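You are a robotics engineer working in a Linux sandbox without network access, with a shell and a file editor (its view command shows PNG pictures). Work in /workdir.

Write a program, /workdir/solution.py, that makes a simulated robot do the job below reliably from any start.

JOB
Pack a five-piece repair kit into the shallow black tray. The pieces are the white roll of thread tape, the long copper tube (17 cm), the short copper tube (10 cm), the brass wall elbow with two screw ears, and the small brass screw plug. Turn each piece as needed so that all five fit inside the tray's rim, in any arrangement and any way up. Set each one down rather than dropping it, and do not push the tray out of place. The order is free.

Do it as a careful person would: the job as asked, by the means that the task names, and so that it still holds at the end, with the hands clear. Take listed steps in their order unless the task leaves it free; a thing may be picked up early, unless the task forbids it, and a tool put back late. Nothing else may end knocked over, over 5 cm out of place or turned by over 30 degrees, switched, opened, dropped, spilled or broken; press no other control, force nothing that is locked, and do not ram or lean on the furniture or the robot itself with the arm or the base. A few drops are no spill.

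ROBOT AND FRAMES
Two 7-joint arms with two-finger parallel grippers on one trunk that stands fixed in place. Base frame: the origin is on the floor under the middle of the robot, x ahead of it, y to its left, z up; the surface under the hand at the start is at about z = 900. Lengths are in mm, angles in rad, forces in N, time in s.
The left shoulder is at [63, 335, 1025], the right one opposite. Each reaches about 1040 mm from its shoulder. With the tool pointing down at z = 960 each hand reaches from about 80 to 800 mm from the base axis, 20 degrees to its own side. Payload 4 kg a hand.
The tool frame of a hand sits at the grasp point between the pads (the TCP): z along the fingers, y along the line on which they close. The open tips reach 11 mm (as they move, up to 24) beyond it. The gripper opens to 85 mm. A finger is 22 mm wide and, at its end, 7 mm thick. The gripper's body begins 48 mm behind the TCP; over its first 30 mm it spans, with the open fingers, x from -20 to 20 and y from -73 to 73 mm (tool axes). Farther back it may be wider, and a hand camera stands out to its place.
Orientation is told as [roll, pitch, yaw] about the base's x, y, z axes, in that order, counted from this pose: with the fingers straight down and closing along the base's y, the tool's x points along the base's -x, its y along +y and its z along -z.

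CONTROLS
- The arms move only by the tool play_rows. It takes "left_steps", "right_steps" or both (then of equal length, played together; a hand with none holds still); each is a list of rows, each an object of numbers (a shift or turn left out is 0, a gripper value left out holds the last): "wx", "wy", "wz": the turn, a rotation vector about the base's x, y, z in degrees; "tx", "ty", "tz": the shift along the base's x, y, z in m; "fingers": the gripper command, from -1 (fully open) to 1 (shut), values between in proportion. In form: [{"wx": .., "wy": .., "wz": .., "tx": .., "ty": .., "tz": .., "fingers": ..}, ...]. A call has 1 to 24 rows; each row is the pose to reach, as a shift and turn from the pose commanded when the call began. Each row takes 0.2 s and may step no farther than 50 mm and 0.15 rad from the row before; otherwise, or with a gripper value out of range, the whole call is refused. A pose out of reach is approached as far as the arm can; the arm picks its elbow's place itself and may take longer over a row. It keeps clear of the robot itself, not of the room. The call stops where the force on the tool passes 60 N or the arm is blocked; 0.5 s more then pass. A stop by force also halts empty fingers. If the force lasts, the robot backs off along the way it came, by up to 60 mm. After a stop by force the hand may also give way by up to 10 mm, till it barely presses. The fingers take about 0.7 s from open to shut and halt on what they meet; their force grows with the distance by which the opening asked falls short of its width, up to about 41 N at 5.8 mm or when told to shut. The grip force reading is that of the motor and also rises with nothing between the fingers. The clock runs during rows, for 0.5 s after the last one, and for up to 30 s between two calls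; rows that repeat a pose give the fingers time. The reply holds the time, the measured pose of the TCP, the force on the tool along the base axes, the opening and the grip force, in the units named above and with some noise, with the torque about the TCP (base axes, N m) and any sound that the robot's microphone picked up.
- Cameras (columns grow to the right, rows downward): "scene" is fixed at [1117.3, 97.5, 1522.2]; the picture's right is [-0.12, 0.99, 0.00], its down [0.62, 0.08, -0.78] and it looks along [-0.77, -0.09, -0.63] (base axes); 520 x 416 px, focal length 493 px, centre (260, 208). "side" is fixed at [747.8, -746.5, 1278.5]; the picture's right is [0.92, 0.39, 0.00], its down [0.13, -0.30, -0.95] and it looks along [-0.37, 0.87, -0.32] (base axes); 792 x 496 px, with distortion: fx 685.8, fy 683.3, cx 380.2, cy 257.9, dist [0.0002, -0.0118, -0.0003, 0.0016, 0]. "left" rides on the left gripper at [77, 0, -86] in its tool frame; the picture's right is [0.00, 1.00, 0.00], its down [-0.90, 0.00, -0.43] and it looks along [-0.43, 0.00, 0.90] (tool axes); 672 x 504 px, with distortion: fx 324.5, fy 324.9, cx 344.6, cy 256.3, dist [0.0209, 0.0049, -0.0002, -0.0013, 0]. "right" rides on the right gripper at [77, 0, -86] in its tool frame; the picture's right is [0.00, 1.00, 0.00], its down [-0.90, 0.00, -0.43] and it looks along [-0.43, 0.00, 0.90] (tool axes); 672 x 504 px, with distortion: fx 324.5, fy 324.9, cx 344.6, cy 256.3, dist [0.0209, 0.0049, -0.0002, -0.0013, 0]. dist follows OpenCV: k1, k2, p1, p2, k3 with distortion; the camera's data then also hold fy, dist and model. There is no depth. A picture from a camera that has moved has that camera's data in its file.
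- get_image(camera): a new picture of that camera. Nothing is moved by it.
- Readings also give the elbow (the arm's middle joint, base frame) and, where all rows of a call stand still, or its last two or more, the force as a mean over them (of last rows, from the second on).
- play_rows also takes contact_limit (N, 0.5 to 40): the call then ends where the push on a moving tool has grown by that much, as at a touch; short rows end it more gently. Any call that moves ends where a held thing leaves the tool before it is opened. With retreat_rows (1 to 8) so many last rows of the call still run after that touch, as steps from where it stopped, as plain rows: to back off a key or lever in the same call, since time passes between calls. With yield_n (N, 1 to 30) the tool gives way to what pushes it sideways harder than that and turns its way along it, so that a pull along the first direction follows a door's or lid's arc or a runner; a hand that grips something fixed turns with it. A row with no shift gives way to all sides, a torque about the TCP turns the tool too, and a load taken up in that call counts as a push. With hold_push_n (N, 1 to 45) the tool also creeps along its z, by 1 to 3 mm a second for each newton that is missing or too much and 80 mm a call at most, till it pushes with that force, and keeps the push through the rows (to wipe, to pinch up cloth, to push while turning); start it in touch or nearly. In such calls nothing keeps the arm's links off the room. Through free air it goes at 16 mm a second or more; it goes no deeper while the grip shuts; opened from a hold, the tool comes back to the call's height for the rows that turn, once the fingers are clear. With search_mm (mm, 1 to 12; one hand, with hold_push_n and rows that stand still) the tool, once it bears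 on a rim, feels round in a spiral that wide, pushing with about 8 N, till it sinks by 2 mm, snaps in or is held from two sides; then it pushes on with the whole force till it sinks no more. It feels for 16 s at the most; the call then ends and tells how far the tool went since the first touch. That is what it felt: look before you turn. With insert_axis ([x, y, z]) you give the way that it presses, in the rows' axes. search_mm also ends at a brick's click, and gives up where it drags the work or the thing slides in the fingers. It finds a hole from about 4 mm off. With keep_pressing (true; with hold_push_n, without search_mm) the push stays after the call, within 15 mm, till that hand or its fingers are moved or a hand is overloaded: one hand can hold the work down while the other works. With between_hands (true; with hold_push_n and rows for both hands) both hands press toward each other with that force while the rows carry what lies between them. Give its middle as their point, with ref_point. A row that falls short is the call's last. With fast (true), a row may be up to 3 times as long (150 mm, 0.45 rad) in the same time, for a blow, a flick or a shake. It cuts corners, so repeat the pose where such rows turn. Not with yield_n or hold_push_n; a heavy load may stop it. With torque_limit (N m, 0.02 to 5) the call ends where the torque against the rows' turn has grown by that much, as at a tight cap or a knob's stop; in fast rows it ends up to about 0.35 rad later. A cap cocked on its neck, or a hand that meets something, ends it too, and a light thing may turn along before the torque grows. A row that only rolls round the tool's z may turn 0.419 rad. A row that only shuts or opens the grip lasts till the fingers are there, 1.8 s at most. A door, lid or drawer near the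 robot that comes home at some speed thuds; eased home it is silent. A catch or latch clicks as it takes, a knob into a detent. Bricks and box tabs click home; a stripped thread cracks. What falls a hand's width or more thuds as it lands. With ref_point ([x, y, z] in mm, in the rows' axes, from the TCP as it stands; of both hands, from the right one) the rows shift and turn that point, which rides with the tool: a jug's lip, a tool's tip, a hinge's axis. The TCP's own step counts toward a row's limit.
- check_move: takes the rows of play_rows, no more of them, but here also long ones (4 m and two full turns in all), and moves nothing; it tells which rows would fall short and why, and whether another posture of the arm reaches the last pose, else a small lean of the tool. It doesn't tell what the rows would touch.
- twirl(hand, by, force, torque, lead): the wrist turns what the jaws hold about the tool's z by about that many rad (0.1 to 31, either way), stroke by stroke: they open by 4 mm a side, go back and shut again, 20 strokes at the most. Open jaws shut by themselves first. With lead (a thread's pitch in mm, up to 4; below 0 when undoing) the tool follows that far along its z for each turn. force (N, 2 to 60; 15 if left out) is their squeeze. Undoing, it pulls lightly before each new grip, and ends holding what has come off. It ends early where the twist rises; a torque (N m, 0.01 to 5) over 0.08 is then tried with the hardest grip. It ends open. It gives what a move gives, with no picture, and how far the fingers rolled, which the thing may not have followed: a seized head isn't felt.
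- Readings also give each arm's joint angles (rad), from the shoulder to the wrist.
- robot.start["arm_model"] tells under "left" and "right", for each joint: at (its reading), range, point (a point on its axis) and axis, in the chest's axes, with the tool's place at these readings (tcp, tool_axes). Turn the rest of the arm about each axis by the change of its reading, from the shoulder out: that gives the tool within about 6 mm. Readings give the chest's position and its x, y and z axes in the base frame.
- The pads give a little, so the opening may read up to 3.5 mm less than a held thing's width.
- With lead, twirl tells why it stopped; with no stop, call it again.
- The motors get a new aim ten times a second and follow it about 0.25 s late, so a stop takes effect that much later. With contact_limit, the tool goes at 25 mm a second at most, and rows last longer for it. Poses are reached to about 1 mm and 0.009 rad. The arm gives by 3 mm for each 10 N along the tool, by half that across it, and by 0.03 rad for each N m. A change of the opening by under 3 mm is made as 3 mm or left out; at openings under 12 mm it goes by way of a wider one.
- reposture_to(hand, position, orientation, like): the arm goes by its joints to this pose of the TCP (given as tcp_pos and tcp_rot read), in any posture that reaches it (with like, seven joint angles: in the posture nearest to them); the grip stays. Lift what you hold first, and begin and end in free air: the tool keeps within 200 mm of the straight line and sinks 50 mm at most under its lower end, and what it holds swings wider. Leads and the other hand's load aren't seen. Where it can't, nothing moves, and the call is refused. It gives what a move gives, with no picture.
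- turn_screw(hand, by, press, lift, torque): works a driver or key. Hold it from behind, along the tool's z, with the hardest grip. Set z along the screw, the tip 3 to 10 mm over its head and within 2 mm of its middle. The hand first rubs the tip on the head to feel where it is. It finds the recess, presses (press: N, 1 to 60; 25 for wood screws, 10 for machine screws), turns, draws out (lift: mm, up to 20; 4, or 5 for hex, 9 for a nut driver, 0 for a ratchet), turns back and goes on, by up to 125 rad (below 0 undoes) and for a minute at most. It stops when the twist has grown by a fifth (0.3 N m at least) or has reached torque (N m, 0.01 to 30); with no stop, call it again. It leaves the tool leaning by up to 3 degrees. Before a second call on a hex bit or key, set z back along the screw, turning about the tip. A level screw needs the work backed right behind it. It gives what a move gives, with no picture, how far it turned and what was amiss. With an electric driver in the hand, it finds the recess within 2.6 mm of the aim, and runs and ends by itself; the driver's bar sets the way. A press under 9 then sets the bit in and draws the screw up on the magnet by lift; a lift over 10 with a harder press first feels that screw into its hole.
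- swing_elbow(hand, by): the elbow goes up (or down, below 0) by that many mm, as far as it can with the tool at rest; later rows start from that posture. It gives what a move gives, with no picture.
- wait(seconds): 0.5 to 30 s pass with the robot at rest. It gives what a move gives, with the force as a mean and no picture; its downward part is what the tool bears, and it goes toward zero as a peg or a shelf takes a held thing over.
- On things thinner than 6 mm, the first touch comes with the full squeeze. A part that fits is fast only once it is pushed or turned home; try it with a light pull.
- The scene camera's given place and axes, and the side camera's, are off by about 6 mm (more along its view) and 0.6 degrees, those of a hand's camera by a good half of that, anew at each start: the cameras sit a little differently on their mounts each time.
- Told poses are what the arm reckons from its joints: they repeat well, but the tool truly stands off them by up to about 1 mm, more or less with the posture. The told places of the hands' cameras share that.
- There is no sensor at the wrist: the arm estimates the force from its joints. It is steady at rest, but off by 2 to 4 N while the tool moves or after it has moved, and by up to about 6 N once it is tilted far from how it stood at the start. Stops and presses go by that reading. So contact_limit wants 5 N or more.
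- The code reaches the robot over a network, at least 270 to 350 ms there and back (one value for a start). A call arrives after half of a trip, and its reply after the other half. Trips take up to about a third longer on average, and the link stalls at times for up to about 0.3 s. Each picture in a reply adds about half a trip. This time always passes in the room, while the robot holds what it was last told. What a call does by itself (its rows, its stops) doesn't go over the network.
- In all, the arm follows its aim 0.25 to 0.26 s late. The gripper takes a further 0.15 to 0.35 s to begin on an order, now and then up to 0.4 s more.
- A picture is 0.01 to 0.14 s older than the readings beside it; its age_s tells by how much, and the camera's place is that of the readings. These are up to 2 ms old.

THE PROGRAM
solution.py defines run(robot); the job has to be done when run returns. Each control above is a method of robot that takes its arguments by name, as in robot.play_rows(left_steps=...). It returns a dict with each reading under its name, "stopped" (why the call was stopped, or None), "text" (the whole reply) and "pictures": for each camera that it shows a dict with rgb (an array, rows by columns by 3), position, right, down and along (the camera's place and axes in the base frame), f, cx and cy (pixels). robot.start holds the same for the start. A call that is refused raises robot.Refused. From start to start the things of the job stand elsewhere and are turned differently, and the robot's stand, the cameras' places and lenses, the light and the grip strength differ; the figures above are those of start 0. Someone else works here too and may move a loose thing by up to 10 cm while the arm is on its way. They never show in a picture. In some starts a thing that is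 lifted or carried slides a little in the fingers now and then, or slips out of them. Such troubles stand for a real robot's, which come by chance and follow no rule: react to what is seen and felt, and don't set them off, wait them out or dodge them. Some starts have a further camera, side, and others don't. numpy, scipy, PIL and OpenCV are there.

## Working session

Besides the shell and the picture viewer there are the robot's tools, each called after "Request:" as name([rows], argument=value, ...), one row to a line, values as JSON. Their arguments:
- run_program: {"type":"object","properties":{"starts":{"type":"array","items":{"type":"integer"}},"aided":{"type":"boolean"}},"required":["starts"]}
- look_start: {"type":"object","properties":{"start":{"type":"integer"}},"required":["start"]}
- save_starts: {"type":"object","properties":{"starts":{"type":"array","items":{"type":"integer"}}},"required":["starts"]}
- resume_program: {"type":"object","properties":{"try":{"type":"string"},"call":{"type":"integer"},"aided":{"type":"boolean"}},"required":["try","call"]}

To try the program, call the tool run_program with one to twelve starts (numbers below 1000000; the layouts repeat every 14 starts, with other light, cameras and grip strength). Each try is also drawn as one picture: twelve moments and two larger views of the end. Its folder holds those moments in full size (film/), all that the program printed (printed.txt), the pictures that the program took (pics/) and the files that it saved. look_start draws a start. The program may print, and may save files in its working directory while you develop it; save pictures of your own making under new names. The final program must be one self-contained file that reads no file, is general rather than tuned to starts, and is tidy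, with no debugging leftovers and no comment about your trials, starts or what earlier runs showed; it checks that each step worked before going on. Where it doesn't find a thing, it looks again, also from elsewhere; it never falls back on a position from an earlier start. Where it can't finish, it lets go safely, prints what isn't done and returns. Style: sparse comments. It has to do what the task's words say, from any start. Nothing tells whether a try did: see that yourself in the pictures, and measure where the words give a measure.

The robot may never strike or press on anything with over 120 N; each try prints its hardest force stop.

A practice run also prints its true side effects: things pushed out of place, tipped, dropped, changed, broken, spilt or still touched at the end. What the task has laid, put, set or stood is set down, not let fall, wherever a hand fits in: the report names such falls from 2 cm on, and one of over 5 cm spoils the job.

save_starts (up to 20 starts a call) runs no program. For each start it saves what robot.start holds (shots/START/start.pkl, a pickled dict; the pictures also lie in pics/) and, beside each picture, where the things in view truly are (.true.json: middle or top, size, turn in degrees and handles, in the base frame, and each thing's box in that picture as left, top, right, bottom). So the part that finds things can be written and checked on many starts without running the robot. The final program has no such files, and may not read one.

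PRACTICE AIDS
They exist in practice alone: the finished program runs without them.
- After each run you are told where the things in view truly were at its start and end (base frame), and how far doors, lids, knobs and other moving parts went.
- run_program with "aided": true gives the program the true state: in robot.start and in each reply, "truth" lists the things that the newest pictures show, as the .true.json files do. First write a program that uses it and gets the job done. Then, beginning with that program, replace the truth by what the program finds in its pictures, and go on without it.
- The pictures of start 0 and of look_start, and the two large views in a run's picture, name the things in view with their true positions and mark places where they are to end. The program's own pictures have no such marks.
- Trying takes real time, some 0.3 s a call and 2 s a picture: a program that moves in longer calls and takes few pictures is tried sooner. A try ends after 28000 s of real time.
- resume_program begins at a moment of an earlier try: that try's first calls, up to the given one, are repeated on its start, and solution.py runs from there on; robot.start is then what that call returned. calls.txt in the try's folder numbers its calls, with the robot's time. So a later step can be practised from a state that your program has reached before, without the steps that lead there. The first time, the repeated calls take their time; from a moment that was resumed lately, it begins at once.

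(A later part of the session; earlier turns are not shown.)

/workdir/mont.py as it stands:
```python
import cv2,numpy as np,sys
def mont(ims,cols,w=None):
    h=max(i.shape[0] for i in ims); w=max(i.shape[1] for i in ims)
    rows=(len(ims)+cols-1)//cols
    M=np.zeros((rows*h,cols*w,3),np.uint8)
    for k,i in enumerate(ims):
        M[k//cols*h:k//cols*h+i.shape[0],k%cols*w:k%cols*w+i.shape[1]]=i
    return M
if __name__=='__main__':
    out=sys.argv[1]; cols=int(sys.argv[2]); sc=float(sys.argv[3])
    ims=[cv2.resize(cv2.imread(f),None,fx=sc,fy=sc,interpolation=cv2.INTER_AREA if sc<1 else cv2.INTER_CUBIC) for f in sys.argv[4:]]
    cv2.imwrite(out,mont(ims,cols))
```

View /workdir/pics/m1.png

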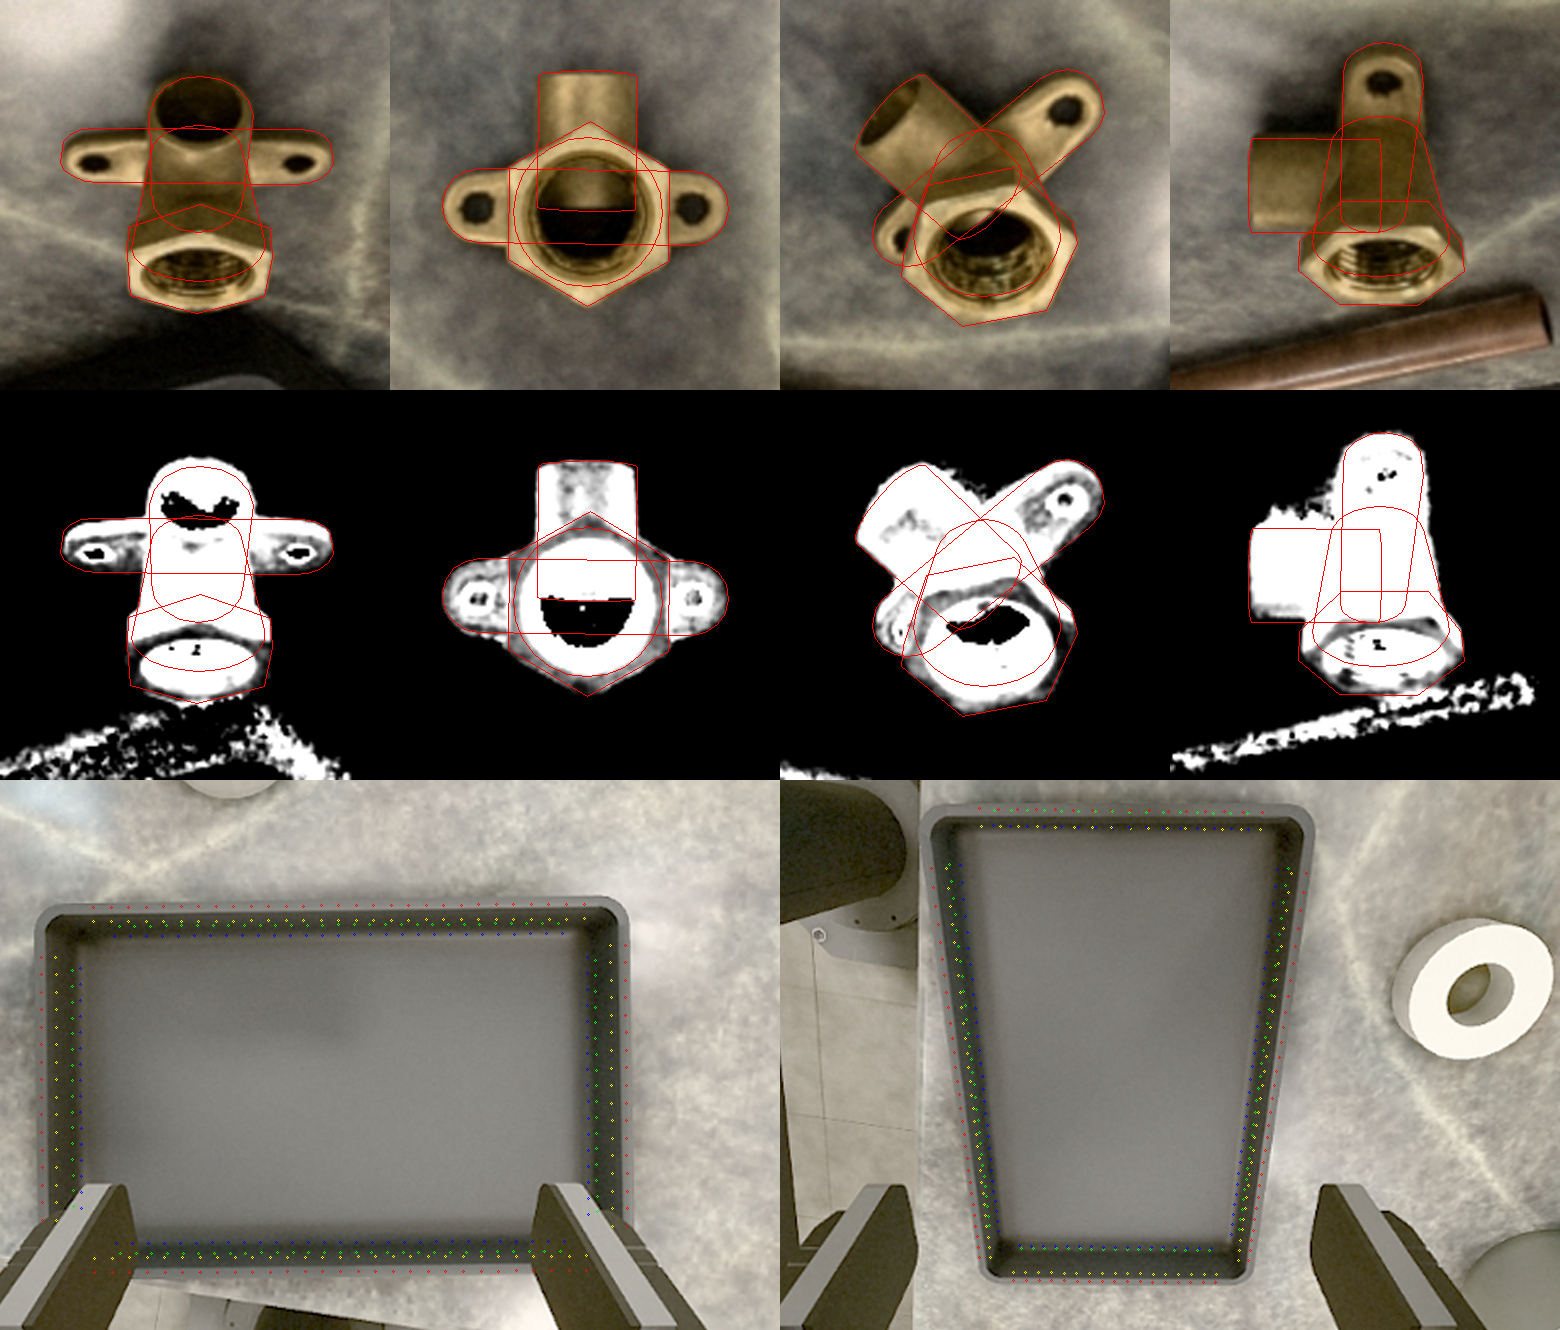

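```bash
cd /workdir; ls -la . src runs; cat src/a_head.py; cat src/b_view.py
```

```text
.:
total 100
drwxr-xr-x  7 agent agent  4096 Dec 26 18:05 .
drwxr-xr-x 22 root  root   4096 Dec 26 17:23 ..
-rw-r--r--  1 agent agent  1390 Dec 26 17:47 cam.py
-rw-r--r--  1 agent agent   574 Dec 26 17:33 mont.py
-rw-r--r--  1 agent agent  1349 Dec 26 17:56 off.py
drwxr-xr-x  2 agent agent  4096 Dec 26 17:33 pics
drwxr-xr-x  9 agent agent  4096 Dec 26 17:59 runs
drwxr-xr-x 22 agent agent  4096 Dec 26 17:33 shots
-rw-r--r--  1 agent agent 26778 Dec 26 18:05 sol.py
-rw-r--r--  1 agent agent  1859 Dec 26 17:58 solution.py
drwxr-xr-x  2 agent agent  4096 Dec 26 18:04 src
drwxr-xr-x  3 agent agent  4096 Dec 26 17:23 start0
-rw-r--r--  1 agent agent   680 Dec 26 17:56 t1.py
-rw-r--r--  1 agent agent   806 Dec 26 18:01 t2.py
-rw-r--r--  1 agent agent  1770 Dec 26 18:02 t3.py
-rw-r--r--  1 agent agent  1541 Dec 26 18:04 t4.py
-rw-r--r--  1 agent agent  1647 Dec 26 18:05 t5.py
-rw-r--r--  1 agent agent   676 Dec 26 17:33 tab.py
-rw-r--r--  1 agent agent  1528 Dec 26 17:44 xlib.py

runs:
total 36
drwxr-xr-x 9 agent agent 4096 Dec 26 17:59 .
drwxr-xr-x 7 agent agent 4096 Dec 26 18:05 ..
drwxr-xr-x 4 agent agent 4096 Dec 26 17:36 002_start2
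drwxr-xr-x 4 agent agent 4096 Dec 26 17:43 003_start2
drwxr-xr-x 4 agent agent 4096 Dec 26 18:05 004_start2
drwxr-xr-x 4 agent agent 4096 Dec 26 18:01 006_start0
drwxr-xr-x 4 agent agent 4096 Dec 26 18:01 006_start13
drwxr-xr-x 4 agent agent 4096 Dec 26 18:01 006_start6
drwxr-xr-x 4 agent agent 4096 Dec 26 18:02 006_start7

src:
total 40
drwxr-xr-x 2 agent agent  4096 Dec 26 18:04 .
drwxr-xr-x 7 agent agent  4096 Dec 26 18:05 ..
-rw-r--r-- 1 agent agent  2978 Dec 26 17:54 a_head.py
-rw-r--r-- 1 agent agent 10225 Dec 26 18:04 b_view.py
-rw-r--r-- 1 agent agent 13575 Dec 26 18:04 c_things.py
"""Pack the five pieces of the repair kit into the black tray.

Lengths are in mm, angles in rad. Poses of things are 4 x 4 matrices in the base frame.
"""
import itertools
from dataclasses import dataclass

import cv2
import numpy as np
from scipy.optimize import least_squares, minimize
from scipy.spatial import ConvexHull
from scipy.spatial.transform import Rotation

NOMINAL_BENCH = 900.0
TOOL_DOWN = np.diag([-1.0, 1.0, -1.0])


# ---------------------------------------------------------------- geometry

def frame(position=(0, 0, 0), rotvec=(0, 0, 0)):
    pose = np.eye(4)
    pose[:3, :3] = cv2.Rodrigues(np.array(rotvec, float))[0]
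    pose[:3, 3] = position
    return pose


def flat_frame(x, y, z, yaw):
    return frame((x, y, z), (0, 0, yaw))


def tool_frame(aim):
    """The tool's pose for (x, y, z, yaw, pitch); pitch leans the fingers to the camera's side."""
    pose = flat_frame(*aim[:4]) @ frame(rotvec=(0, aim[4], 0))
    pose[:3, :3] = pose[:3, :3] @ TOOL_DOWN
    return pose


def moved(pose, points):
    return points @ pose[:3, :3].T + pose[:3, 3]


def heading(vector):
    return np.arctan2(vector[1], vector[0])


def wrapped(angle, period=2 * np.pi):
    return (angle + period / 2) % period - period / 2


def box(xs, ys, zs):
    return np.array(list(itertools.product(xs, ys, zs)), float)


def ring(radius, z, sides=24, phase=0.0):
    angles = phase + np.arange(sides) * 2 * np.pi / sides
    return np.c_[radius * np.cos(angles), radius * np.sin(angles), np.full(sides, z)]


def prism(radius, z0, z1, sides=24, phase=0.0):
    return np.r_[ring(radius, z0, sides, phase), ring(radius, z1, sides, phase)]


def skin(parts, spacing):
    """Points spread over the surfaces of convex parts."""
    points = []
    for part in parts:
        for a, b, c in part[ConvexHull(part).simplices]:
            n = int(np.linalg.norm([b - a, c - a, c - b], axis=1).max() / spacing) + 1
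            i, j = np.triu_indices(n + 1)
            points.append(a + np.outer(i, b - a) / n + np.outer(j - i, c - a) / n)
    points = np.concatenate(points)
    return points[np.unique(np.round(points / spacing * 1.5), axis=0, return_index=True)[1]]


def tip_depth(gap):
    """How far the fingertips reach beyond the TCP."""
    return np.sqrt(57.5 ** 2 - (gap / 2 - 5.5) ** 2) - 33.0


def finger_parts(gap):
    y, tip = gap / 2, tip_depth(gap)
    parts = [box((-11, 11), (y, y + 7), (tip - 38, tip)),
             box((-11, 11), (y, y + 13), (tip - 44, tip - 6)),
             np.r_[box((-14, 14), (y, y + 13), [tip - 39]), box((-14, 14), (y, y + 32), [tip - 47])],
             np.r_[box((-19, 19), (y, y + 32), [tip - 47]), box((-20, 20), (2, 66 + y / 6), (-80, -98))]]
    return parts + [part * (1, -1, 1) for part in parts] + [box((-20, 20), (-38, 38), (-100, -49))]


WRIST_PARTS = [prism(40, -330, -98, 12), box((-56, -35), (-19, 19), (-126, -84)),
               box((35, 102), (-16, 16), (-126, -80)), box((30, 80), (-50, 50), (-180, -124))]


# ---------------------------------------------------------------- pictures

class Grid:
    """A level raster; its rows run along x and its columns along y."""

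    def __init__(self, low, high, cell):
        self.low, self.cell = np.array(low, float), cell
        self.shape = tuple(np.ceil((np.array(high) - self.low) / cell).astype(int))

    def to_world(self, cells):
        return self.low + np.asarray(cells) * self.cell

    def to_cells(self, points):
        return (points[..., :2] - self.low) / self.cell


WORK_AREA = ((160, -800), (1100, 800))


class View:
    """A hand camera's picture, freed of distortion.

    fix is shared by all views of one arm: the arm's offset (3), the camera's shift (3) and turn (3).
    slack is this view's own shift and turn.
    """

    def __init__(self, picture, tool, gap, fix):
        self.told_tool, self.gap, self.fix, self.slack = tool, gap, fix, np.zeros(6)
        self.told = np.eye(4)
        self.told[:3] = np.array([picture[k] for k in ('right', 'down', 'along', 'position')]).T
        self.lens = np.array([[picture['f'], 0, picture['cx']],
                              [0, picture.get('fy', picture['f']), picture['cy']], [0, 0, 1]])
        dist = np.array(picture.get('dist', np.zeros(5)), float)
        self.shape = picture['rgb'].shape[:2]
        maps = cv2.initUndistortRectifyMap(self.lens, dist, None, self.lens, self.shape[::-1], cv2.CV_32FC1)
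        self.rgb = cv2.remap(picture['rgb'], *maps, cv2.INTER_CUBIC, borderMode=cv2.BORDER_REPLICATE)
        self.gray = cv2.cvtColor(self.rgb, cv2.COLOR_RGB2GRAY).astype(np.float32)
        self.soft = cv2.GaussianBlur(self.gray, (0, 0), 0.7)
        self.chroma = -np.diff(np.log(cv2.GaussianBlur(self.rgb.astype(np.float32), (0, 0), 0.7) + 10), axis=2)
        self.place()

    def corrected(self, fix, slack):
        tool = frame(fix[:3]) @ self.told_tool @ frame(slack[:3], slack[3:])
        return tool, tool @ np.linalg.inv(self.told_tool) @ self.told @ frame(fix[3:6], fix[6:])

    def place(self):
        """Take over the corrections and mask the fingers."""
        self.tool, self.pose = self.corrected(self.fix, self.slack)
        self.matrix = self.lens @ np.linalg.inv(self.pose)[:3]
        hand = self.silhouette([moved(self.tool, part) for part in finger_parts(self.gap)])
        self.clear = cv2.dilate(hand, disc(3)) == 0
        self.clear[:4] = self.clear[-4:] = self.clear[:, :4] = self.clear[:, -4:] = False

    def project(self, points):
        pixels = moved(self.matrix, points)
        return pixels[:, :2] / np.maximum(pixels[:, 2:], 10.0)

    def rays(self, pixels):
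        return np.c_[pixels, np.ones(len(pixels))] @ np.linalg.inv(self.lens).T

    def on_level(self, pixels, z):
        return hit_level(self.pose, self.rays(np.atleast_2d(pixels)), z)

    def silhouette(self, parts):
        mask = np.zeros(self.shape, np.uint8)
        for part in parts:
            fill_hull(mask, self.project(part), 1)
        return mask

    def from_above(self, image, grid, z, border=0):
        """The image as it falls on the level z."""
        cells = np.array([[0, grid.cell, grid.low[0]], [grid.cell, 0, grid.low[1]], [0, 0, z], [0, 0, 1]])
        return cv2.warpPerspective(image, self.matrix @ cells, grid.shape[::-1], borderValue=border,
                                   flags=cv2.INTER_LINEAR | cv2.WARP_INVERSE_MAP)

    def covers(self, grid, z, mask=None):
        mask = self.clear if mask is None else mask
        return self.from_above(mask.astype(np.uint8), grid, z) > 0

    def texture(self, grid, z):
        """Fine detail on the level z, and where that is in sight."""
        image = self.from_above(self.soft, grid, z)
        detail = cv2.GaussianBlur(image, (0, 0), 0.7) - cv2.GaussianBlur(image, (0, 0), 2.5)
        return detail, cv2.erode(self.covers(grid, z).astype(np.uint8), disc(4)) > 0


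def colour_cast(views):
    """The bench's chroma (log R/G, log G/B) in these views of one camera."""
    grid = Grid(*WORK_AREA, 8.0)
    return np.median(np.concatenate([view.from_above(view.chroma, grid, NOMINAL_BENCH)[view.covers(grid, NOMINAL_BENCH)]
                                     for view in views]), axis=0)


def disc(radius):
    return cv2.getStructuringElement(cv2.MORPH_ELLIPSE, (2 * radius + 1, 2 * radius + 1))


def fill_hull(image, pixels, value):
    corners = np.round(np.clip(pixels, -20000, 20000) * 16).astype(np.int32)
    cv2.fillConvexPoly(image, cv2.convexHull(corners), value, shift=4)


def hit_level(camera, rays, z):
    rays = rays @ camera[:3, :3].T
    return camera[:3, 3] + rays * ((z - camera[2, 3]) / rays[:, 2:])


def match_texture(a, b, reach, half=14):
    """Cells of two (detail, in sight) rasters that show the same spots."""
    both = cv2.erode((a[1] & b[1]).astype(np.uint8), np.ones((2 * half + 1,) * 2), borderValue=0)
    edge = half + reach
    both[:edge] = both[-edge - 1:] = both[:, :edge] = both[:, -edge - 1:] = 0
    found = []
    for r, c in np.argwhere(both[::20, ::20]) * 20:
        fit = cv2.matchTemplate(b[0][r - edge:r + edge + 1, c - edge:c + edge + 1],
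                                a[0][r - half:r + half + 1, c - half:c + half + 1], cv2.TM_CCOEFF_NORMED)
        i, j = np.unravel_index(fit.argmax(), fit.shape)
        if fit[i, j] < 0.6 or not (0 < i < 2 * reach and 0 < j < 2 * reach):
            continue
        slope = np.array([fit[i + 1, j] - fit[i - 1, j], fit[i, j + 1] - fit[i, j - 1]]) / 2
        twist = (fit[i + 1, j + 1] + fit[i - 1, j - 1] - fit[i + 1, j - 1] - fit[i - 1, j + 1]) / 4
        curve = np.array([[2 * fit[i, j] - fit[i + 1, j] - fit[i - 1, j], -twist],
                          [-twist, 2 * fit[i, j] - fit[i, j + 1] - fit[i, j - 1]]])
        if np.linalg.eigvalsh(curve)[0] > 0.08:
            found.append([(r, c), (r + i - reach, c + j - reach) + np.linalg.solve(curve, slope)])
    return np.array(found).reshape(-1, 2, 2)


def calibrate(views, fixes):
    """Correct the arms and cameras until all views agree on the bench. Returns its height."""
    grid = Grid(*WORK_AREA, 1.25)
    arm_of = [next(k for k, fix in enumerate(fixes) if fix is view.fix) for view in views]
    spread = np.r_[np.tile([1.5, 1.5, 0.5, 3, 3, 3, 0.006, 0.006, 0.006], len(fixes)),
                   np.tile([0.4, 0.4, 0.4, 0.001, 0.001, 0.001], len(views)), 1.5]

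    def unpack(x):
        x = x * spread
        return x[:9 * len(fixes)].reshape(-1, 9), x[9 * len(fixes):-1].reshape(-1, 6), NOMINAL_BENCH + x[-1]

    def misfit(x):
        fix, slack, level = unpack(x)
        ends = np.empty((len(rays), 2))
        for view, arm, own, rows in zip(views, arm_of, slack, rows_of):
            ends[rows] = hit_level(view.corrected(fix[arm], own)[1], rays[rows], level)[:, :2]
        gaps = (ends[::2] - ends[1::2]).ravel() / tolerance
        return np.r_[np.sign(gaps) * np.sqrt(np.log1p(gaps ** 2)), x]

    state, bench = np.zeros(len(spread)), NOMINAL_BENCH
    for reach, tolerance in ((16, 2.0), (4, 0.5)):
        textures = [view.texture(grid, bench) for view in views]
        rays, source = [], []
        for pair in itertools.combinations(range(len(views)), 2):
            spots = grid.to_world(match_texture(textures[pair[0]], textures[pair[1]], reach))
            if len(spots) >= 8:
                spots = np.dstack([spots, np.full((len(spots), 2), bench)])[::len(spots) // 60 + 1]
                rays.append(np.hstack([views[k].rays(views[k].project(spots[:, n])) for n, k in enumerate(pair)]))
                source += pair * len(spots)
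        if not rays:
            break
        rays = np.concatenate(rays).reshape(-1, 3)
        rows_of = [np.flatnonzero(np.array(source) == k) for k in range(len(views))]
        state = least_squares(misfit, state, max_nfev=15, ftol=1e-4).x
        fix, slack, bench = unpack(state)
        for shared, new in zip(fixes, fix):
            shared[:] = new
        for view, own in zip(views, slack):
            view.slack = own
            view.place()
    return bench


def stereo_points(a, b):
    """Surface points seen in two views that were taken side by side."""
    if (b.pose[:3, 3] - a.pose[:3, 3]) @ a.pose[:3, 0] < 0:
        a, b = b, a
    base = b.pose[:3, 3] - a.pose[:3, 3]
    right = base / np.linalg.norm(base)
    down = np.cross(a.pose[:3, 2], right)
    down /= np.linalg.norm(down)
    axes = np.array([right, down, np.cross(right, down)])
    span = 144
    lens = a.lens + np.array([[0, 0, span], [0, 0, 0], [0, 0, 0]])
    size = (a.shape[1] + span, a.shape[0])
    details, masks = [], []
    for view in (a, b):
        warp = lens @ axes @ view.pose[:3, :3] @ np.linalg.inv(view.lens)
        image = cv2.warpPerspective(np.sqrt(view.gray), warp, size, borderMode=cv2.BORDER_REPLICATE)
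        details.append(cv2.GaussianBlur(image, (0, 0), 0.7) - cv2.GaussianBlur(image, (0, 0), 3))
        masks.append(cv2.warpPerspective(view.clear.astype(np.uint8), warp, size, flags=cv2.INTER_NEAREST))
    matcher = cv2.StereoSGBM_create(0, span, 5, 200, 2000, disp12MaxDiff=1, uniquenessRatio=10,
                                    speckleWindowSize=60, speckleRange=1, mode=cv2.STEREO_SGBM_MODE_HH4)
    shift = matcher.compute(*[np.clip(128 + 60 * d, 0, 255).astype(np.uint8) for d in details]) / np.float32(16)
    rows, columns = np.indices(shift.shape, np.float32)
    other, in_sight = [cv2.remap(image, columns - shift, rows, cv2.INTER_LINEAR) for image in (details[1], masks[1])]
    left, right = [cv2.Sobel(d, cv2.CV_32F, 1, 0, scale=1 / 8) for d in (details[0], other)]
    agreement = cv2.blur(left * right, (7, 7)) / (cv2.blur(left ** 2 + right ** 2, (7, 7)) / 2 + 1e-4)
    good = (shift > 4) & (masks[0] > 0) & (in_sight > 0) & (agreement > 0.6)
    finer = cv2.blur((left + right) * (other - details[0]), (7, 7)) / (cv2.blur((left + right) ** 2, (7, 7)) / 2 + 1e-4)
    shift += np.clip(finer, -0.5, 0.5)
    patches = np.where(good, shift * 16, -16).astype(np.int16)
    cv2.filterSpeckles(patches, -16, 120, 16)
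    good = patches > 0
    rays = np.c_[columns[good], rows[good], np.ones(good.sum())] @ np.linalg.inv(lens).T
    return a.pose[:3, 3] + rays @ axes * (lens[0, 0] * np.linalg.norm(base) / shift[good])[:, None]
```

```bash
cd /workdir; cat src/c_things.py; cat off.py; cat xlib.py; cat solution.py
```

```text
# ---------------------------------------------------------------- the pieces and the tray

SLIDE = (0, 1, 5)
FREE = (0, 1, 2, 3, 4, 5)


def ramp(values, low, high):
    return np.clip((values - low) / (high - low), 0, 1)


def climb(score, pose, freedoms, step, size, axes=np.eye(3), rounds=2):
    """Raise score(pose) by the shifts (0-2) and turns (3-5) along axes that freedoms names."""
    def varied(x):
        change = np.zeros(6)
        change[list(freedoms)] = x
        new = frame(pose[:3, 3] + axes @ change[:3], axes @ change[3:] / size)
        new[:3, :3] = new[:3, :3] @ pose[:3, :3]
        return new

    best = np.zeros(len(freedoms))
    for k in range(rounds):
        simplex = np.r_[[best], best + np.eye(len(best)) * step * (-0.5) ** k]
        best = minimize(lambda x: -score(varied(x)), best, method='Nelder-Mead',
                        options=dict(initial_simplex=simplex, xatol=step / 25, fatol=np.inf)).x
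    return varied(best)


def template_peaks(image, grid, templates, count, apart):
    """The best (x, y, yaw) for templates, given as {yaw: kernel}."""
    responses = np.array([cv2.filter2D(image, -1, kernel, borderType=cv2.BORDER_CONSTANT)
                          for kernel in templates.values()])
    best, peaks = responses.max(axis=0), []
    while len(peaks) < count and best.max() > 0:
        row, column = np.unravel_index(best.argmax(), best.shape)
        peaks.append((*grid.to_world((row, column)), list(templates)[responses[:, row, column].argmax()]))
        cv2.circle(best, (int(column), int(row)), int(apart / grid.cell), 0, -1)
    return peaks


def bar_template(length, width, yaw, border, cell):
    """Responds with 1 to a rectangle that has an empty border."""
    half = int((np.hypot(length, width) / 2 + 1.5 * border) / cell)
    x, y = np.mgrid[-half:half + 1, -half:half + 1] * cell
    outside = np.maximum(np.abs(x * np.cos(yaw) + y * np.sin(yaw)) - length / 2,
                         np.abs(y * np.cos(yaw) - x * np.sin(yaw)) - width / 2)
    inner, outer = (outside < 0) & (outside > -2 * border), (outside >= 0) & (outside < border)
    return (inner / inner.sum() - outer / outer.sum()).astype(np.float32)


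def mosaic(views, images, grid, z):
    weights = [view.covers(grid, z) for view in views]
    total = sum(view.from_above(image, grid, z) * weight for view, image, weight in zip(views, images, weights))
    return (total / np.maximum(sum(weights), 1)).astype(np.float32)


class Piece:
    """A rigid piece made of convex parts. Its origin is its centre of mass."""

    def __init__(self, name, parts, centre=(0, 0, 0)):
        self.name = name
        self.parts = [part - centre for part in parts]
        self.points = skin(self.parts, 2.0)
        self.size = np.linalg.norm(self.points, axis=1).max()
        self.pose = None

    def height_of_origin(self, pose):
        return -(self.points @ pose[2, :3]).min()

    def laid(self, rest, x, y, yaw, support):
        return flat_frame(x, y, support + self.height_of_origin(rest), yaw) @ rest

    def draw(self, view, pose, corner, shape):
        mask = np.zeros(shape, np.uint8)
        for part in self.parts:
            fill_hull(mask, view.project(moved(pose, part)) - corner, 1)
        return mask

    def evidence(self, views, pose, others=()):
        return Evidence(self, views, pose, others)


class Evidence:
    """What some views show round a piece's likely pose; pixels of other pieces don't count."""

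    def __init__(self, piece, views, pose, others):
        self.piece, self.windows = piece, []
        ranked = []
        for view in views:
            pixels = view.project(moved(pose, piece.points[::7])).round().astype(int)
            inside = ((pixels >= 0) & (pixels < view.shape[::-1])).all(axis=1)
            share = view.clear[pixels[inside, 1], pixels[inside, 0]].sum() / len(pixels)
            scale = view.lens[0, 0] / np.linalg.norm(pose[:3, 3] - view.pose[:3, 3])
            if share > 0.25:
                ranked.append((share ** 3 * scale, share, scale, pixels, view))
        ranked = sorted(ranked, key=lambda entry: -entry[0])[:4]
        self.in_sight = max([entry[1] for entry in ranked], default=0.0)
        for _, _, scale, pixels, view in ranked:
            corner = np.maximum(pixels.min(axis=0) - int(30 * scale), 0)
            far = pixels.max(axis=0) + int(30 * scale)
            window = np.s_[corner[1]:far[1], corner[0]:far[0]]
            counts = view.clear[window].astype(np.uint8)
            match = piece.colour(view, window, pose).astype(np.float32)
            taken = view.silhouette([moved(other.pose, part) for other in others for part in other.parts])[window]
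            counts[(cv2.dilate(taken, disc(2)) > 0) & (match > 0.3)] = 0
            self.windows.append((view, corner, match * counts, counts.astype(np.float32), scale))

    def overlap(self, pose, border=None):
        """Intersection over union of outline and colour, within border mm of the outline."""
        common = union = 1e-6
        for view, corner, match, counts, scale in self.windows:
            mask = self.piece.draw(view, pose, corner, match.shape)
            near = None if border is None else cv2.dilate(mask, disc(int(border * scale)))
            both = masked_sum(match, mask)
            common += both
            union += masked_sum(counts, mask) + masked_sum(match, near) - both
        return common / union if union > 20 else 0.0

    def quality(self, pose):
        return self.overlap(pose, border=8)

    def fit(self, pose, freedoms=SLIDE, step=3.0, **options):
        def agreement(candidate):
            masks = [self.piece.draw(view, candidate, corner, match.shape) for view, corner, match, *_ in self.windows]
            return sum(masked_sum(gain, mask) for gain, mask in zip(gains, masks))

        gains = [2 * match - counts for _, _, match, counts, _ in self.windows]
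        return climb(agreement, pose, freedoms, step, self.piece.size, **options)


def masked_sum(image, mask):
    return float(image.sum()) if mask is None else cv2.mean(image, mask)[0] * cv2.countNonZero(mask)


class Tube(Piece):
    def __init__(self, name, length):
        super().__init__(name, [prism(8, -length / 2, length / 2, 16)[:, [2, 0, 1]]])
        self.length = length

    @staticmethod
    def colour(view, window=np.s_[:], pose=None):
        red, yellow = np.moveaxis(view.chroma[window], 2, 0)
        return ramp(red - 0.3 * np.abs(yellow - 0.04), 0.04, 0.10) * ramp(yellow + 0.1 * red, -0.03, 0.01) \
            * ramp(red - 0.5 * yellow, -0.03, 0.02) * ramp(red, 0.7, 0.55)

    def guesses(self, views, grid, bench):
        templates = {yaw: bar_template(self.length, 16, yaw, 8, grid.cell) for yaw in np.arange(36) * np.pi / 36}
        image = mosaic(views, [self.colour(view) for view in views], grid, bench + 10)
        return [[(np.eye(4), *peak)] for peak in template_peaks(image, grid, templates, 4, 20)]


class Brass(Piece):
    def __init__(self, name, parts, centre, width):
        super().__init__(name, parts, centre)
        self.width = width
        self.rests = resting_poses(np.concatenate(self.parts))

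    @staticmethod
    def colour(view, window=np.s_[:], pose=None):
        red, yellow = np.moveaxis(view.chroma[window], 2, 0)
        return ramp(yellow, 0.12, 0.28) * ramp(yellow - 1.7 * red, -0.02, 0.08)

    def guesses(self, views, grid, bench):
        templates = {0.0: bar_template(self.width, self.width, 0, self.width / 2, grid.cell)}
        image = mosaic(views, [self.colour(view) for view in views], grid, bench + 14)
        return [[(rest, x, y, yaw) for rest in self.rests for yaw in np.arange(24) * np.pi / 12]
                for x, y, _ in template_peaks(image, grid, templates, 4, 20)]


def resting_poses(points):
    """The turns that lay a body stably on a face of its hull; the first leaves it upright."""
    hull = ConvexHull(points)
    downs = [np.array([0.0, 0.0, -1.0])]
    for face in hull.equations[np.argsort(-hull.equations[:, 3])]:
        down = face[:3]
        below_centre = -face[3] * down
        stable = (hull.equations[:, :3] @ below_centre + hull.equations[:, 3]).max() < 0.01
        if stable and max(down @ known for known in downs) < np.cos(0.45):
            downs.append(down)
    return [frame(rotvec=Rotation.align_vectors([(0, 0, -1)], [down])[0].as_rotvec()) for down in downs]


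class Tape(Piece):
    """Seen by its white upper face."""

    def __init__(self, name):
        super().__init__(name, [prism(25, -7.5, 7.5, 32)])
        self.circles = ring(25, 7.5, 48), ring(11.5, 7.5), ring(18, 7.5)

    def draw(self, view, pose, corner, shape):
        mask = np.zeros(shape, np.uint8)
        for circle, value in zip(self.circles, (1, 0)):
            fill_hull(mask, view.project(moved(pose, circle)) - corner, value)
        return mask

    def colour(self, view, window, pose):
        levels = sample(view.soft * view.clear, view.project(moved(pose, self.circles[2])))
        white = max(np.percentile(levels, 70), 1.0)
        return ramp(np.abs(view.soft[window] / white - 1), 0.16, 0.06) \
            * ramp(np.abs(view.chroma[window]).max(axis=2), 0.16, 0.10)

    def guesses(self, views, grid, bench):
        radius = np.hypot(*np.mgrid[-16:17, -16:17]) * grid.cell
        zones = (radius > 14) & (radius < 23), radius < 9, (radius > 27) & (radius < 32)
        image = mosaic(views, [view.soft for view in views], grid, bench + 16)
        face, hole, around = [cv2.filter2D(image, -1, (zone / zone.sum()).astype(np.float32)) for zone in zones]
        darkest = cv2.erode(cv2.blur(image, (2, 2)), zones[0].astype(np.uint8))
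        response = np.minimum(face - hole, face - around) - 0.5 * (face - darkest) + 20
        return [[(np.eye(4), *peak)] for peak in template_peaks(response, grid, {0.0: np.ones((1, 1))}, 4, 20)]


def sample(image, pixels):
    return cv2.remap(image, pixels[None].astype(np.float32), None, cv2.INTER_LINEAR)[0]


def make_pieces():
    ears = np.r_[prism(7.6, 0, 3.5, 16) + (22, 0, 0), prism(7.6, 0, 3.5, 16) - (22, 0, 0)]
    boss = np.r_[ring(10, 1), ring(13.5, 25)]
    socket = prism(9.7, 0, 26, 16)[:, [0, 2, 1]] + (0, 0, 11.5)
    hexagon = prism(16, 25, 31.5, 6, np.pi / 2)
    elbow = Brass('elbow', [ears, boss, socket, hexagon], (0, 2.5, 14), 36)
    plug = Brass('plug', [prism(9.5, 0, 14), box((-6.5, 6.5), (-6.5, 6.5), (14, 26))], (0, 0, 11.4), 20)
    return [Tube('long tube', 170), Tube('short tube', 100), Tape('tape'), elbow, plug]


class Tray:
    """Its origin is the middle of its underside, with x along the long side."""
    HALF, WALL, FLOOR, RIM = np.array([100.0, 62.5]), 5.0, 4.0, 22.0

    def __init__(self):
        self.pose = None
        along = [np.arange(-half + 14, half - 13, 3.0) for half in self.HALF]
        self.edge = np.array([(u, s * self.HALF[1], self.RIM) for s in (-1, 1) for u in along[0]]
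                             + [(s * self.HALF[0], v, self.RIM) for s in (-1, 1) for v in along[1]])
        self.outward = np.c_[np.trunc(self.edge[:, :2] / self.HALF), np.zeros(len(self.edge))]

    def beyond_rim(self, points, pose=None):
        """How far points lie outside the rim's inner side."""
        local = moved(np.linalg.inv(self.pose if pose is None else pose), np.atleast_2d(points))
        corner = np.abs(local[:, :2]) - (self.HALF - self.WALL - 4)
        return np.linalg.norm(np.maximum(corner, 0), axis=1) + np.minimum(corner.max(axis=1), 0) - 4

    def contrasts(self, view, pose, blur):
        """Per rim point: how well its edges show, and whether it is in sight."""
        edge, outward = moved(pose, self.edge), self.outward @ pose[:3, :3].T
        offsets = np.array([blur, -blur, blur - self.WALL, -blur - self.WALL])
        pixels = view.project((edge + offsets[:, None, None] * outward).reshape(-1, 3))
        outside, rim, inner_rim, inside = sample(view.soft, pixels).reshape(4, -1) + 8
        in_sight = sample(view.clear.view(np.uint8), pixels).reshape(4, -1).all(axis=0)
        towards = view.pose[:3, 3] - edge
        outer_wall = (towards * outward).sum(axis=1) / towards[:, 2] * self.RIM
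        drop = np.tanh(3 * (outside - rim) / (outside + rim))
        lip = np.tanh(6 * (inner_rim - inside) / (inner_rim + inside)) * (blur < 2)
        return np.where(outer_wall < 0, drop + 0.5 * lip * (outer_wall < -2), -drop * (outer_wall > 3)), in_sight

    def fit(self, views, pose, reach=8.0):
        """The refined pose, the contrast of its edges and the share of them in sight."""
        shares = [self.contrasts(view, pose, 1.0)[1].mean() for view in views]
        views = [views[k] for k in np.argsort(shares)[::-1][:4]]
        for blur in (4.0, 2.0, 1.0):
            if blur <= reach / 2:
                pose = climb(lambda p: sum(np.dot(*self.contrasts(view, p, blur)) for view in views),
                             pose, SLIDE, blur, 100.0)
        values, in_sight = map(np.concatenate, zip(*[self.contrasts(view, pose, 1.2) for view in views]))
        return pose, values[in_sight].sum() / max(in_sight.sum(), 1), max(shares)

    def guesses(self, views, bench):
        grid = Grid(*WORK_AREA, 4.0)
        darkness = [ramp(view.soft / np.percentile(view.soft[view.clear], 80), 0.65, 0.35) for view in views]
        templates = {yaw: bar_template(*2 * self.HALF, yaw, 14, grid.cell) for yaw in np.arange(60) * np.pi / 60}
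        peaks = template_peaks(mosaic(views, darkness, grid, bench + 18), grid, templates, 4, 25)
        return [flat_frame(x, y, bench, yaw) for x, y, yaw in peaks]
import glob,json,os,pickle,time,numpy as np,cv2,re
np.set_printoptions(suppress=True,precision=2,linewidth=170)
import importlib.util
src=''.join(open(f).read() for f in sorted(glob.glob('/workdir/src/*.py')))
open('/workdir/sol.py','w').write(src)
import sol as S
from cam import load
from mont import mont
a=np.arcsin(0.4305); MOUNT=np.eye(4); MOUNT[:3]=np.array([[0,1,0],[-np.cos(a),0,-np.sin(a)],[-np.sin(a),0,np.cos(a)],[77,0,-86]]).T
def mkview(c,mount,gap=85):
    T=np.eye(4); T[:3]=np.array([c[k] for k in ('right','down','along','position')]).T
    return S.View(c,T@np.linalg.inv(MOUNT),gap,mount)
def survey(run,n=99):
    mounts={'left':np.zeros(9),'right':np.zeros(9)}; V=[]
    for f in sorted(glob.glob(run+'/pics/*.png')):
        h=f[:-4].split('_')[-1]
        if h in mounts and len(V)<n: V.append(mkview(load(f),mounts[h])); V[-1].name=os.path.basename(f)[:-4]
    return V,mounts
NAMES={'roll of thread tape':'tape','long copper tube':'long tube','short copper tube':'short tube','hex brass wall elbow':'elbow','brass test plug':'plug','tube tray':'tray'}
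def truth(start):
    T={}
    for f in glob.glob(f'/workdir/shots/{start%14}/pics/*.true.json'):
        for t in json.load(open(f))['things']:
            if t['name'] in NAMES and 'centre' in t: T[NAMES[t['name']]]=np.r_[t['centre'],np.radians(t['yaw'])]
    return T
import numpy as np, time, pickle, os
np.set_printoptions(suppress=True)
from scipy.spatial.transform import Rotation as Rot
class H:
    def __init__(s,robot,name):
        s.r=robot; s.n=name; s.read(robot.start); s.cmd=np.r_[s.pos,s.rot[2],s.rot[1]]; s.R=Rot.from_euler('xyz',s.rot)
    def read(s,r):
        s.last=r; s.pos=np.array(r[s.n+'_tcp_pos']); s.rot=np.array(r[s.n+'_tcp_rot']); s.gap=r[s.n+'_finger_gap']; s.F=r[s.n+'_wrist_force']; s.q=r[s.n+'_joint angles']
    def rows(s,p,step=45,gap=None):
        p=np.array(p,float); d=p-s.cmd
        n=int(max(np.linalg.norm(d[:3])/step,np.linalg.norm(d[3:])/0.14))+1
        rows=[]
        for k in range(1,n+1):
            q=s.cmd+d*k/n; w=(Rot.from_euler('xyz',[0,q[4],q[3]])*s.R.inv()).as_rotvec()
            r=dict(zip(['tx','ty','tz','wx','wy','wz'],map(float,[*((q-s.cmd)[:3]/1000),*np.degrees(w)])))
            if gap is not None: r['fingers']=float(np.clip(1-gap/42.5,-1,1))
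            rows.append(r)
        return rows
    def go(s,p,gap=None,step=45,**k):
        p=np.array(p,float); rows=s.rows(p,step,gap)
        if len(rows)>22:
            s.go((p+s.cmd)/2,gap,step,**k); return s.go(p,gap,step,**k)
        r=s.r.play_rows(**{s.n+'_steps':rows},**k); s.read(r); s.cmd=p; s.R=Rot.from_euler('xyz',[0,p[4],p[3]])
        if r['stopped']: s.cmd[:3]=s.pos
        print(s.n,'go',np.round(p,2),'->',s.pos,s.rot,'gap',s.gap,r[s.n+'_finger_force'],'F',s.F,'q',s.q,r['stopped'],r['time'])
        return r
    def pic(s): return s.r.get_image(camera=s.n)
import numpy as np, time, pickle, os
np.set_printoptions(suppress=True)
from scipy.spatial.transform import Rotation as Rot
class H:
    def __init__(s,robot,name):
        s.r=robot; s.n=name; s.read(robot.start); s.cmd=np.r_[s.pos,s.rot[2],s.rot[1]]; s.R=Rot.from_euler('xyz',s.rot)
    def read(s,r):
        s.last=r; s.pos=np.array(r[s.n+'_tcp_pos']); s.rot=np.array(r[s.n+'_tcp_rot']); s.gap=r[s.n+'_finger_gap']; s.F=r[s.n+'_wrist_force']; s.q=r[s.n+'_joint angles']
    def rows(s,p,step=45,gap=None):
        p=np.array(p,float); d=p-s.cmd
        n=int(max(np.linalg.norm(d[:3])/step,np.linalg.norm(d[3:])/0.14))+1
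        rows=[]
        for k in range(1,n+1):
            q=s.cmd+d*k/n; w=(Rot.from_euler('xyz',[0,q[4],q[3]])*s.R.inv()).as_rotvec()
            r=dict(zip(['tx','ty','tz','wx','wy','wz'],map(float,[*((q-s.cmd)[:3]/1000),*np.degrees(w)])))
            if gap is not None: r['fingers']=float(np.clip(1-gap/42.5,-1,1))
            rows.append(r)
        return rows
    def go(s,p,gap=None,step=45,**k):
        p=np.array(p,float); rows=s.rows(p,step,gap)
        if len(rows)>22:
            s.go((p+s.cmd)/2,gap,step,**k); return s.go(p,gap,step,**k)
        r=s.r.play_rows(**{s.n+'_steps':rows},**k); s.read(r); s.cmd=p; s.R=Rot.from_euler('xyz',[0,p[4],p[3]])
        if r['stopped']: s.cmd[:3]=s.pos
        return r
    def pic(s): return s.r.get_image(camera=s.n)
def run(robot):
    L,R=H(robot,'left'),H(robot,'right')
    S=[(540,330,1190,1.57,0.45),(680,270,1200,3.14,0.65),(360,300,1190,3.14,0.45)]
    for p in S:
      for side in (-25,25):
        for h,m in ((L,1),(R,-1)):
            r=h.go([p[0]-side*np.sin(p[3]),(p[1]+side*np.cos(p[3]))*m,p[2],p[3]*m,p[4]])
            e=np.abs(h.pos-h.cmd[:3]).max()
            if e>3: print(p,m,e,[l for l in r['text'].split('\n') if 'hand' in l])
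        L.pic(); R.pic()
```

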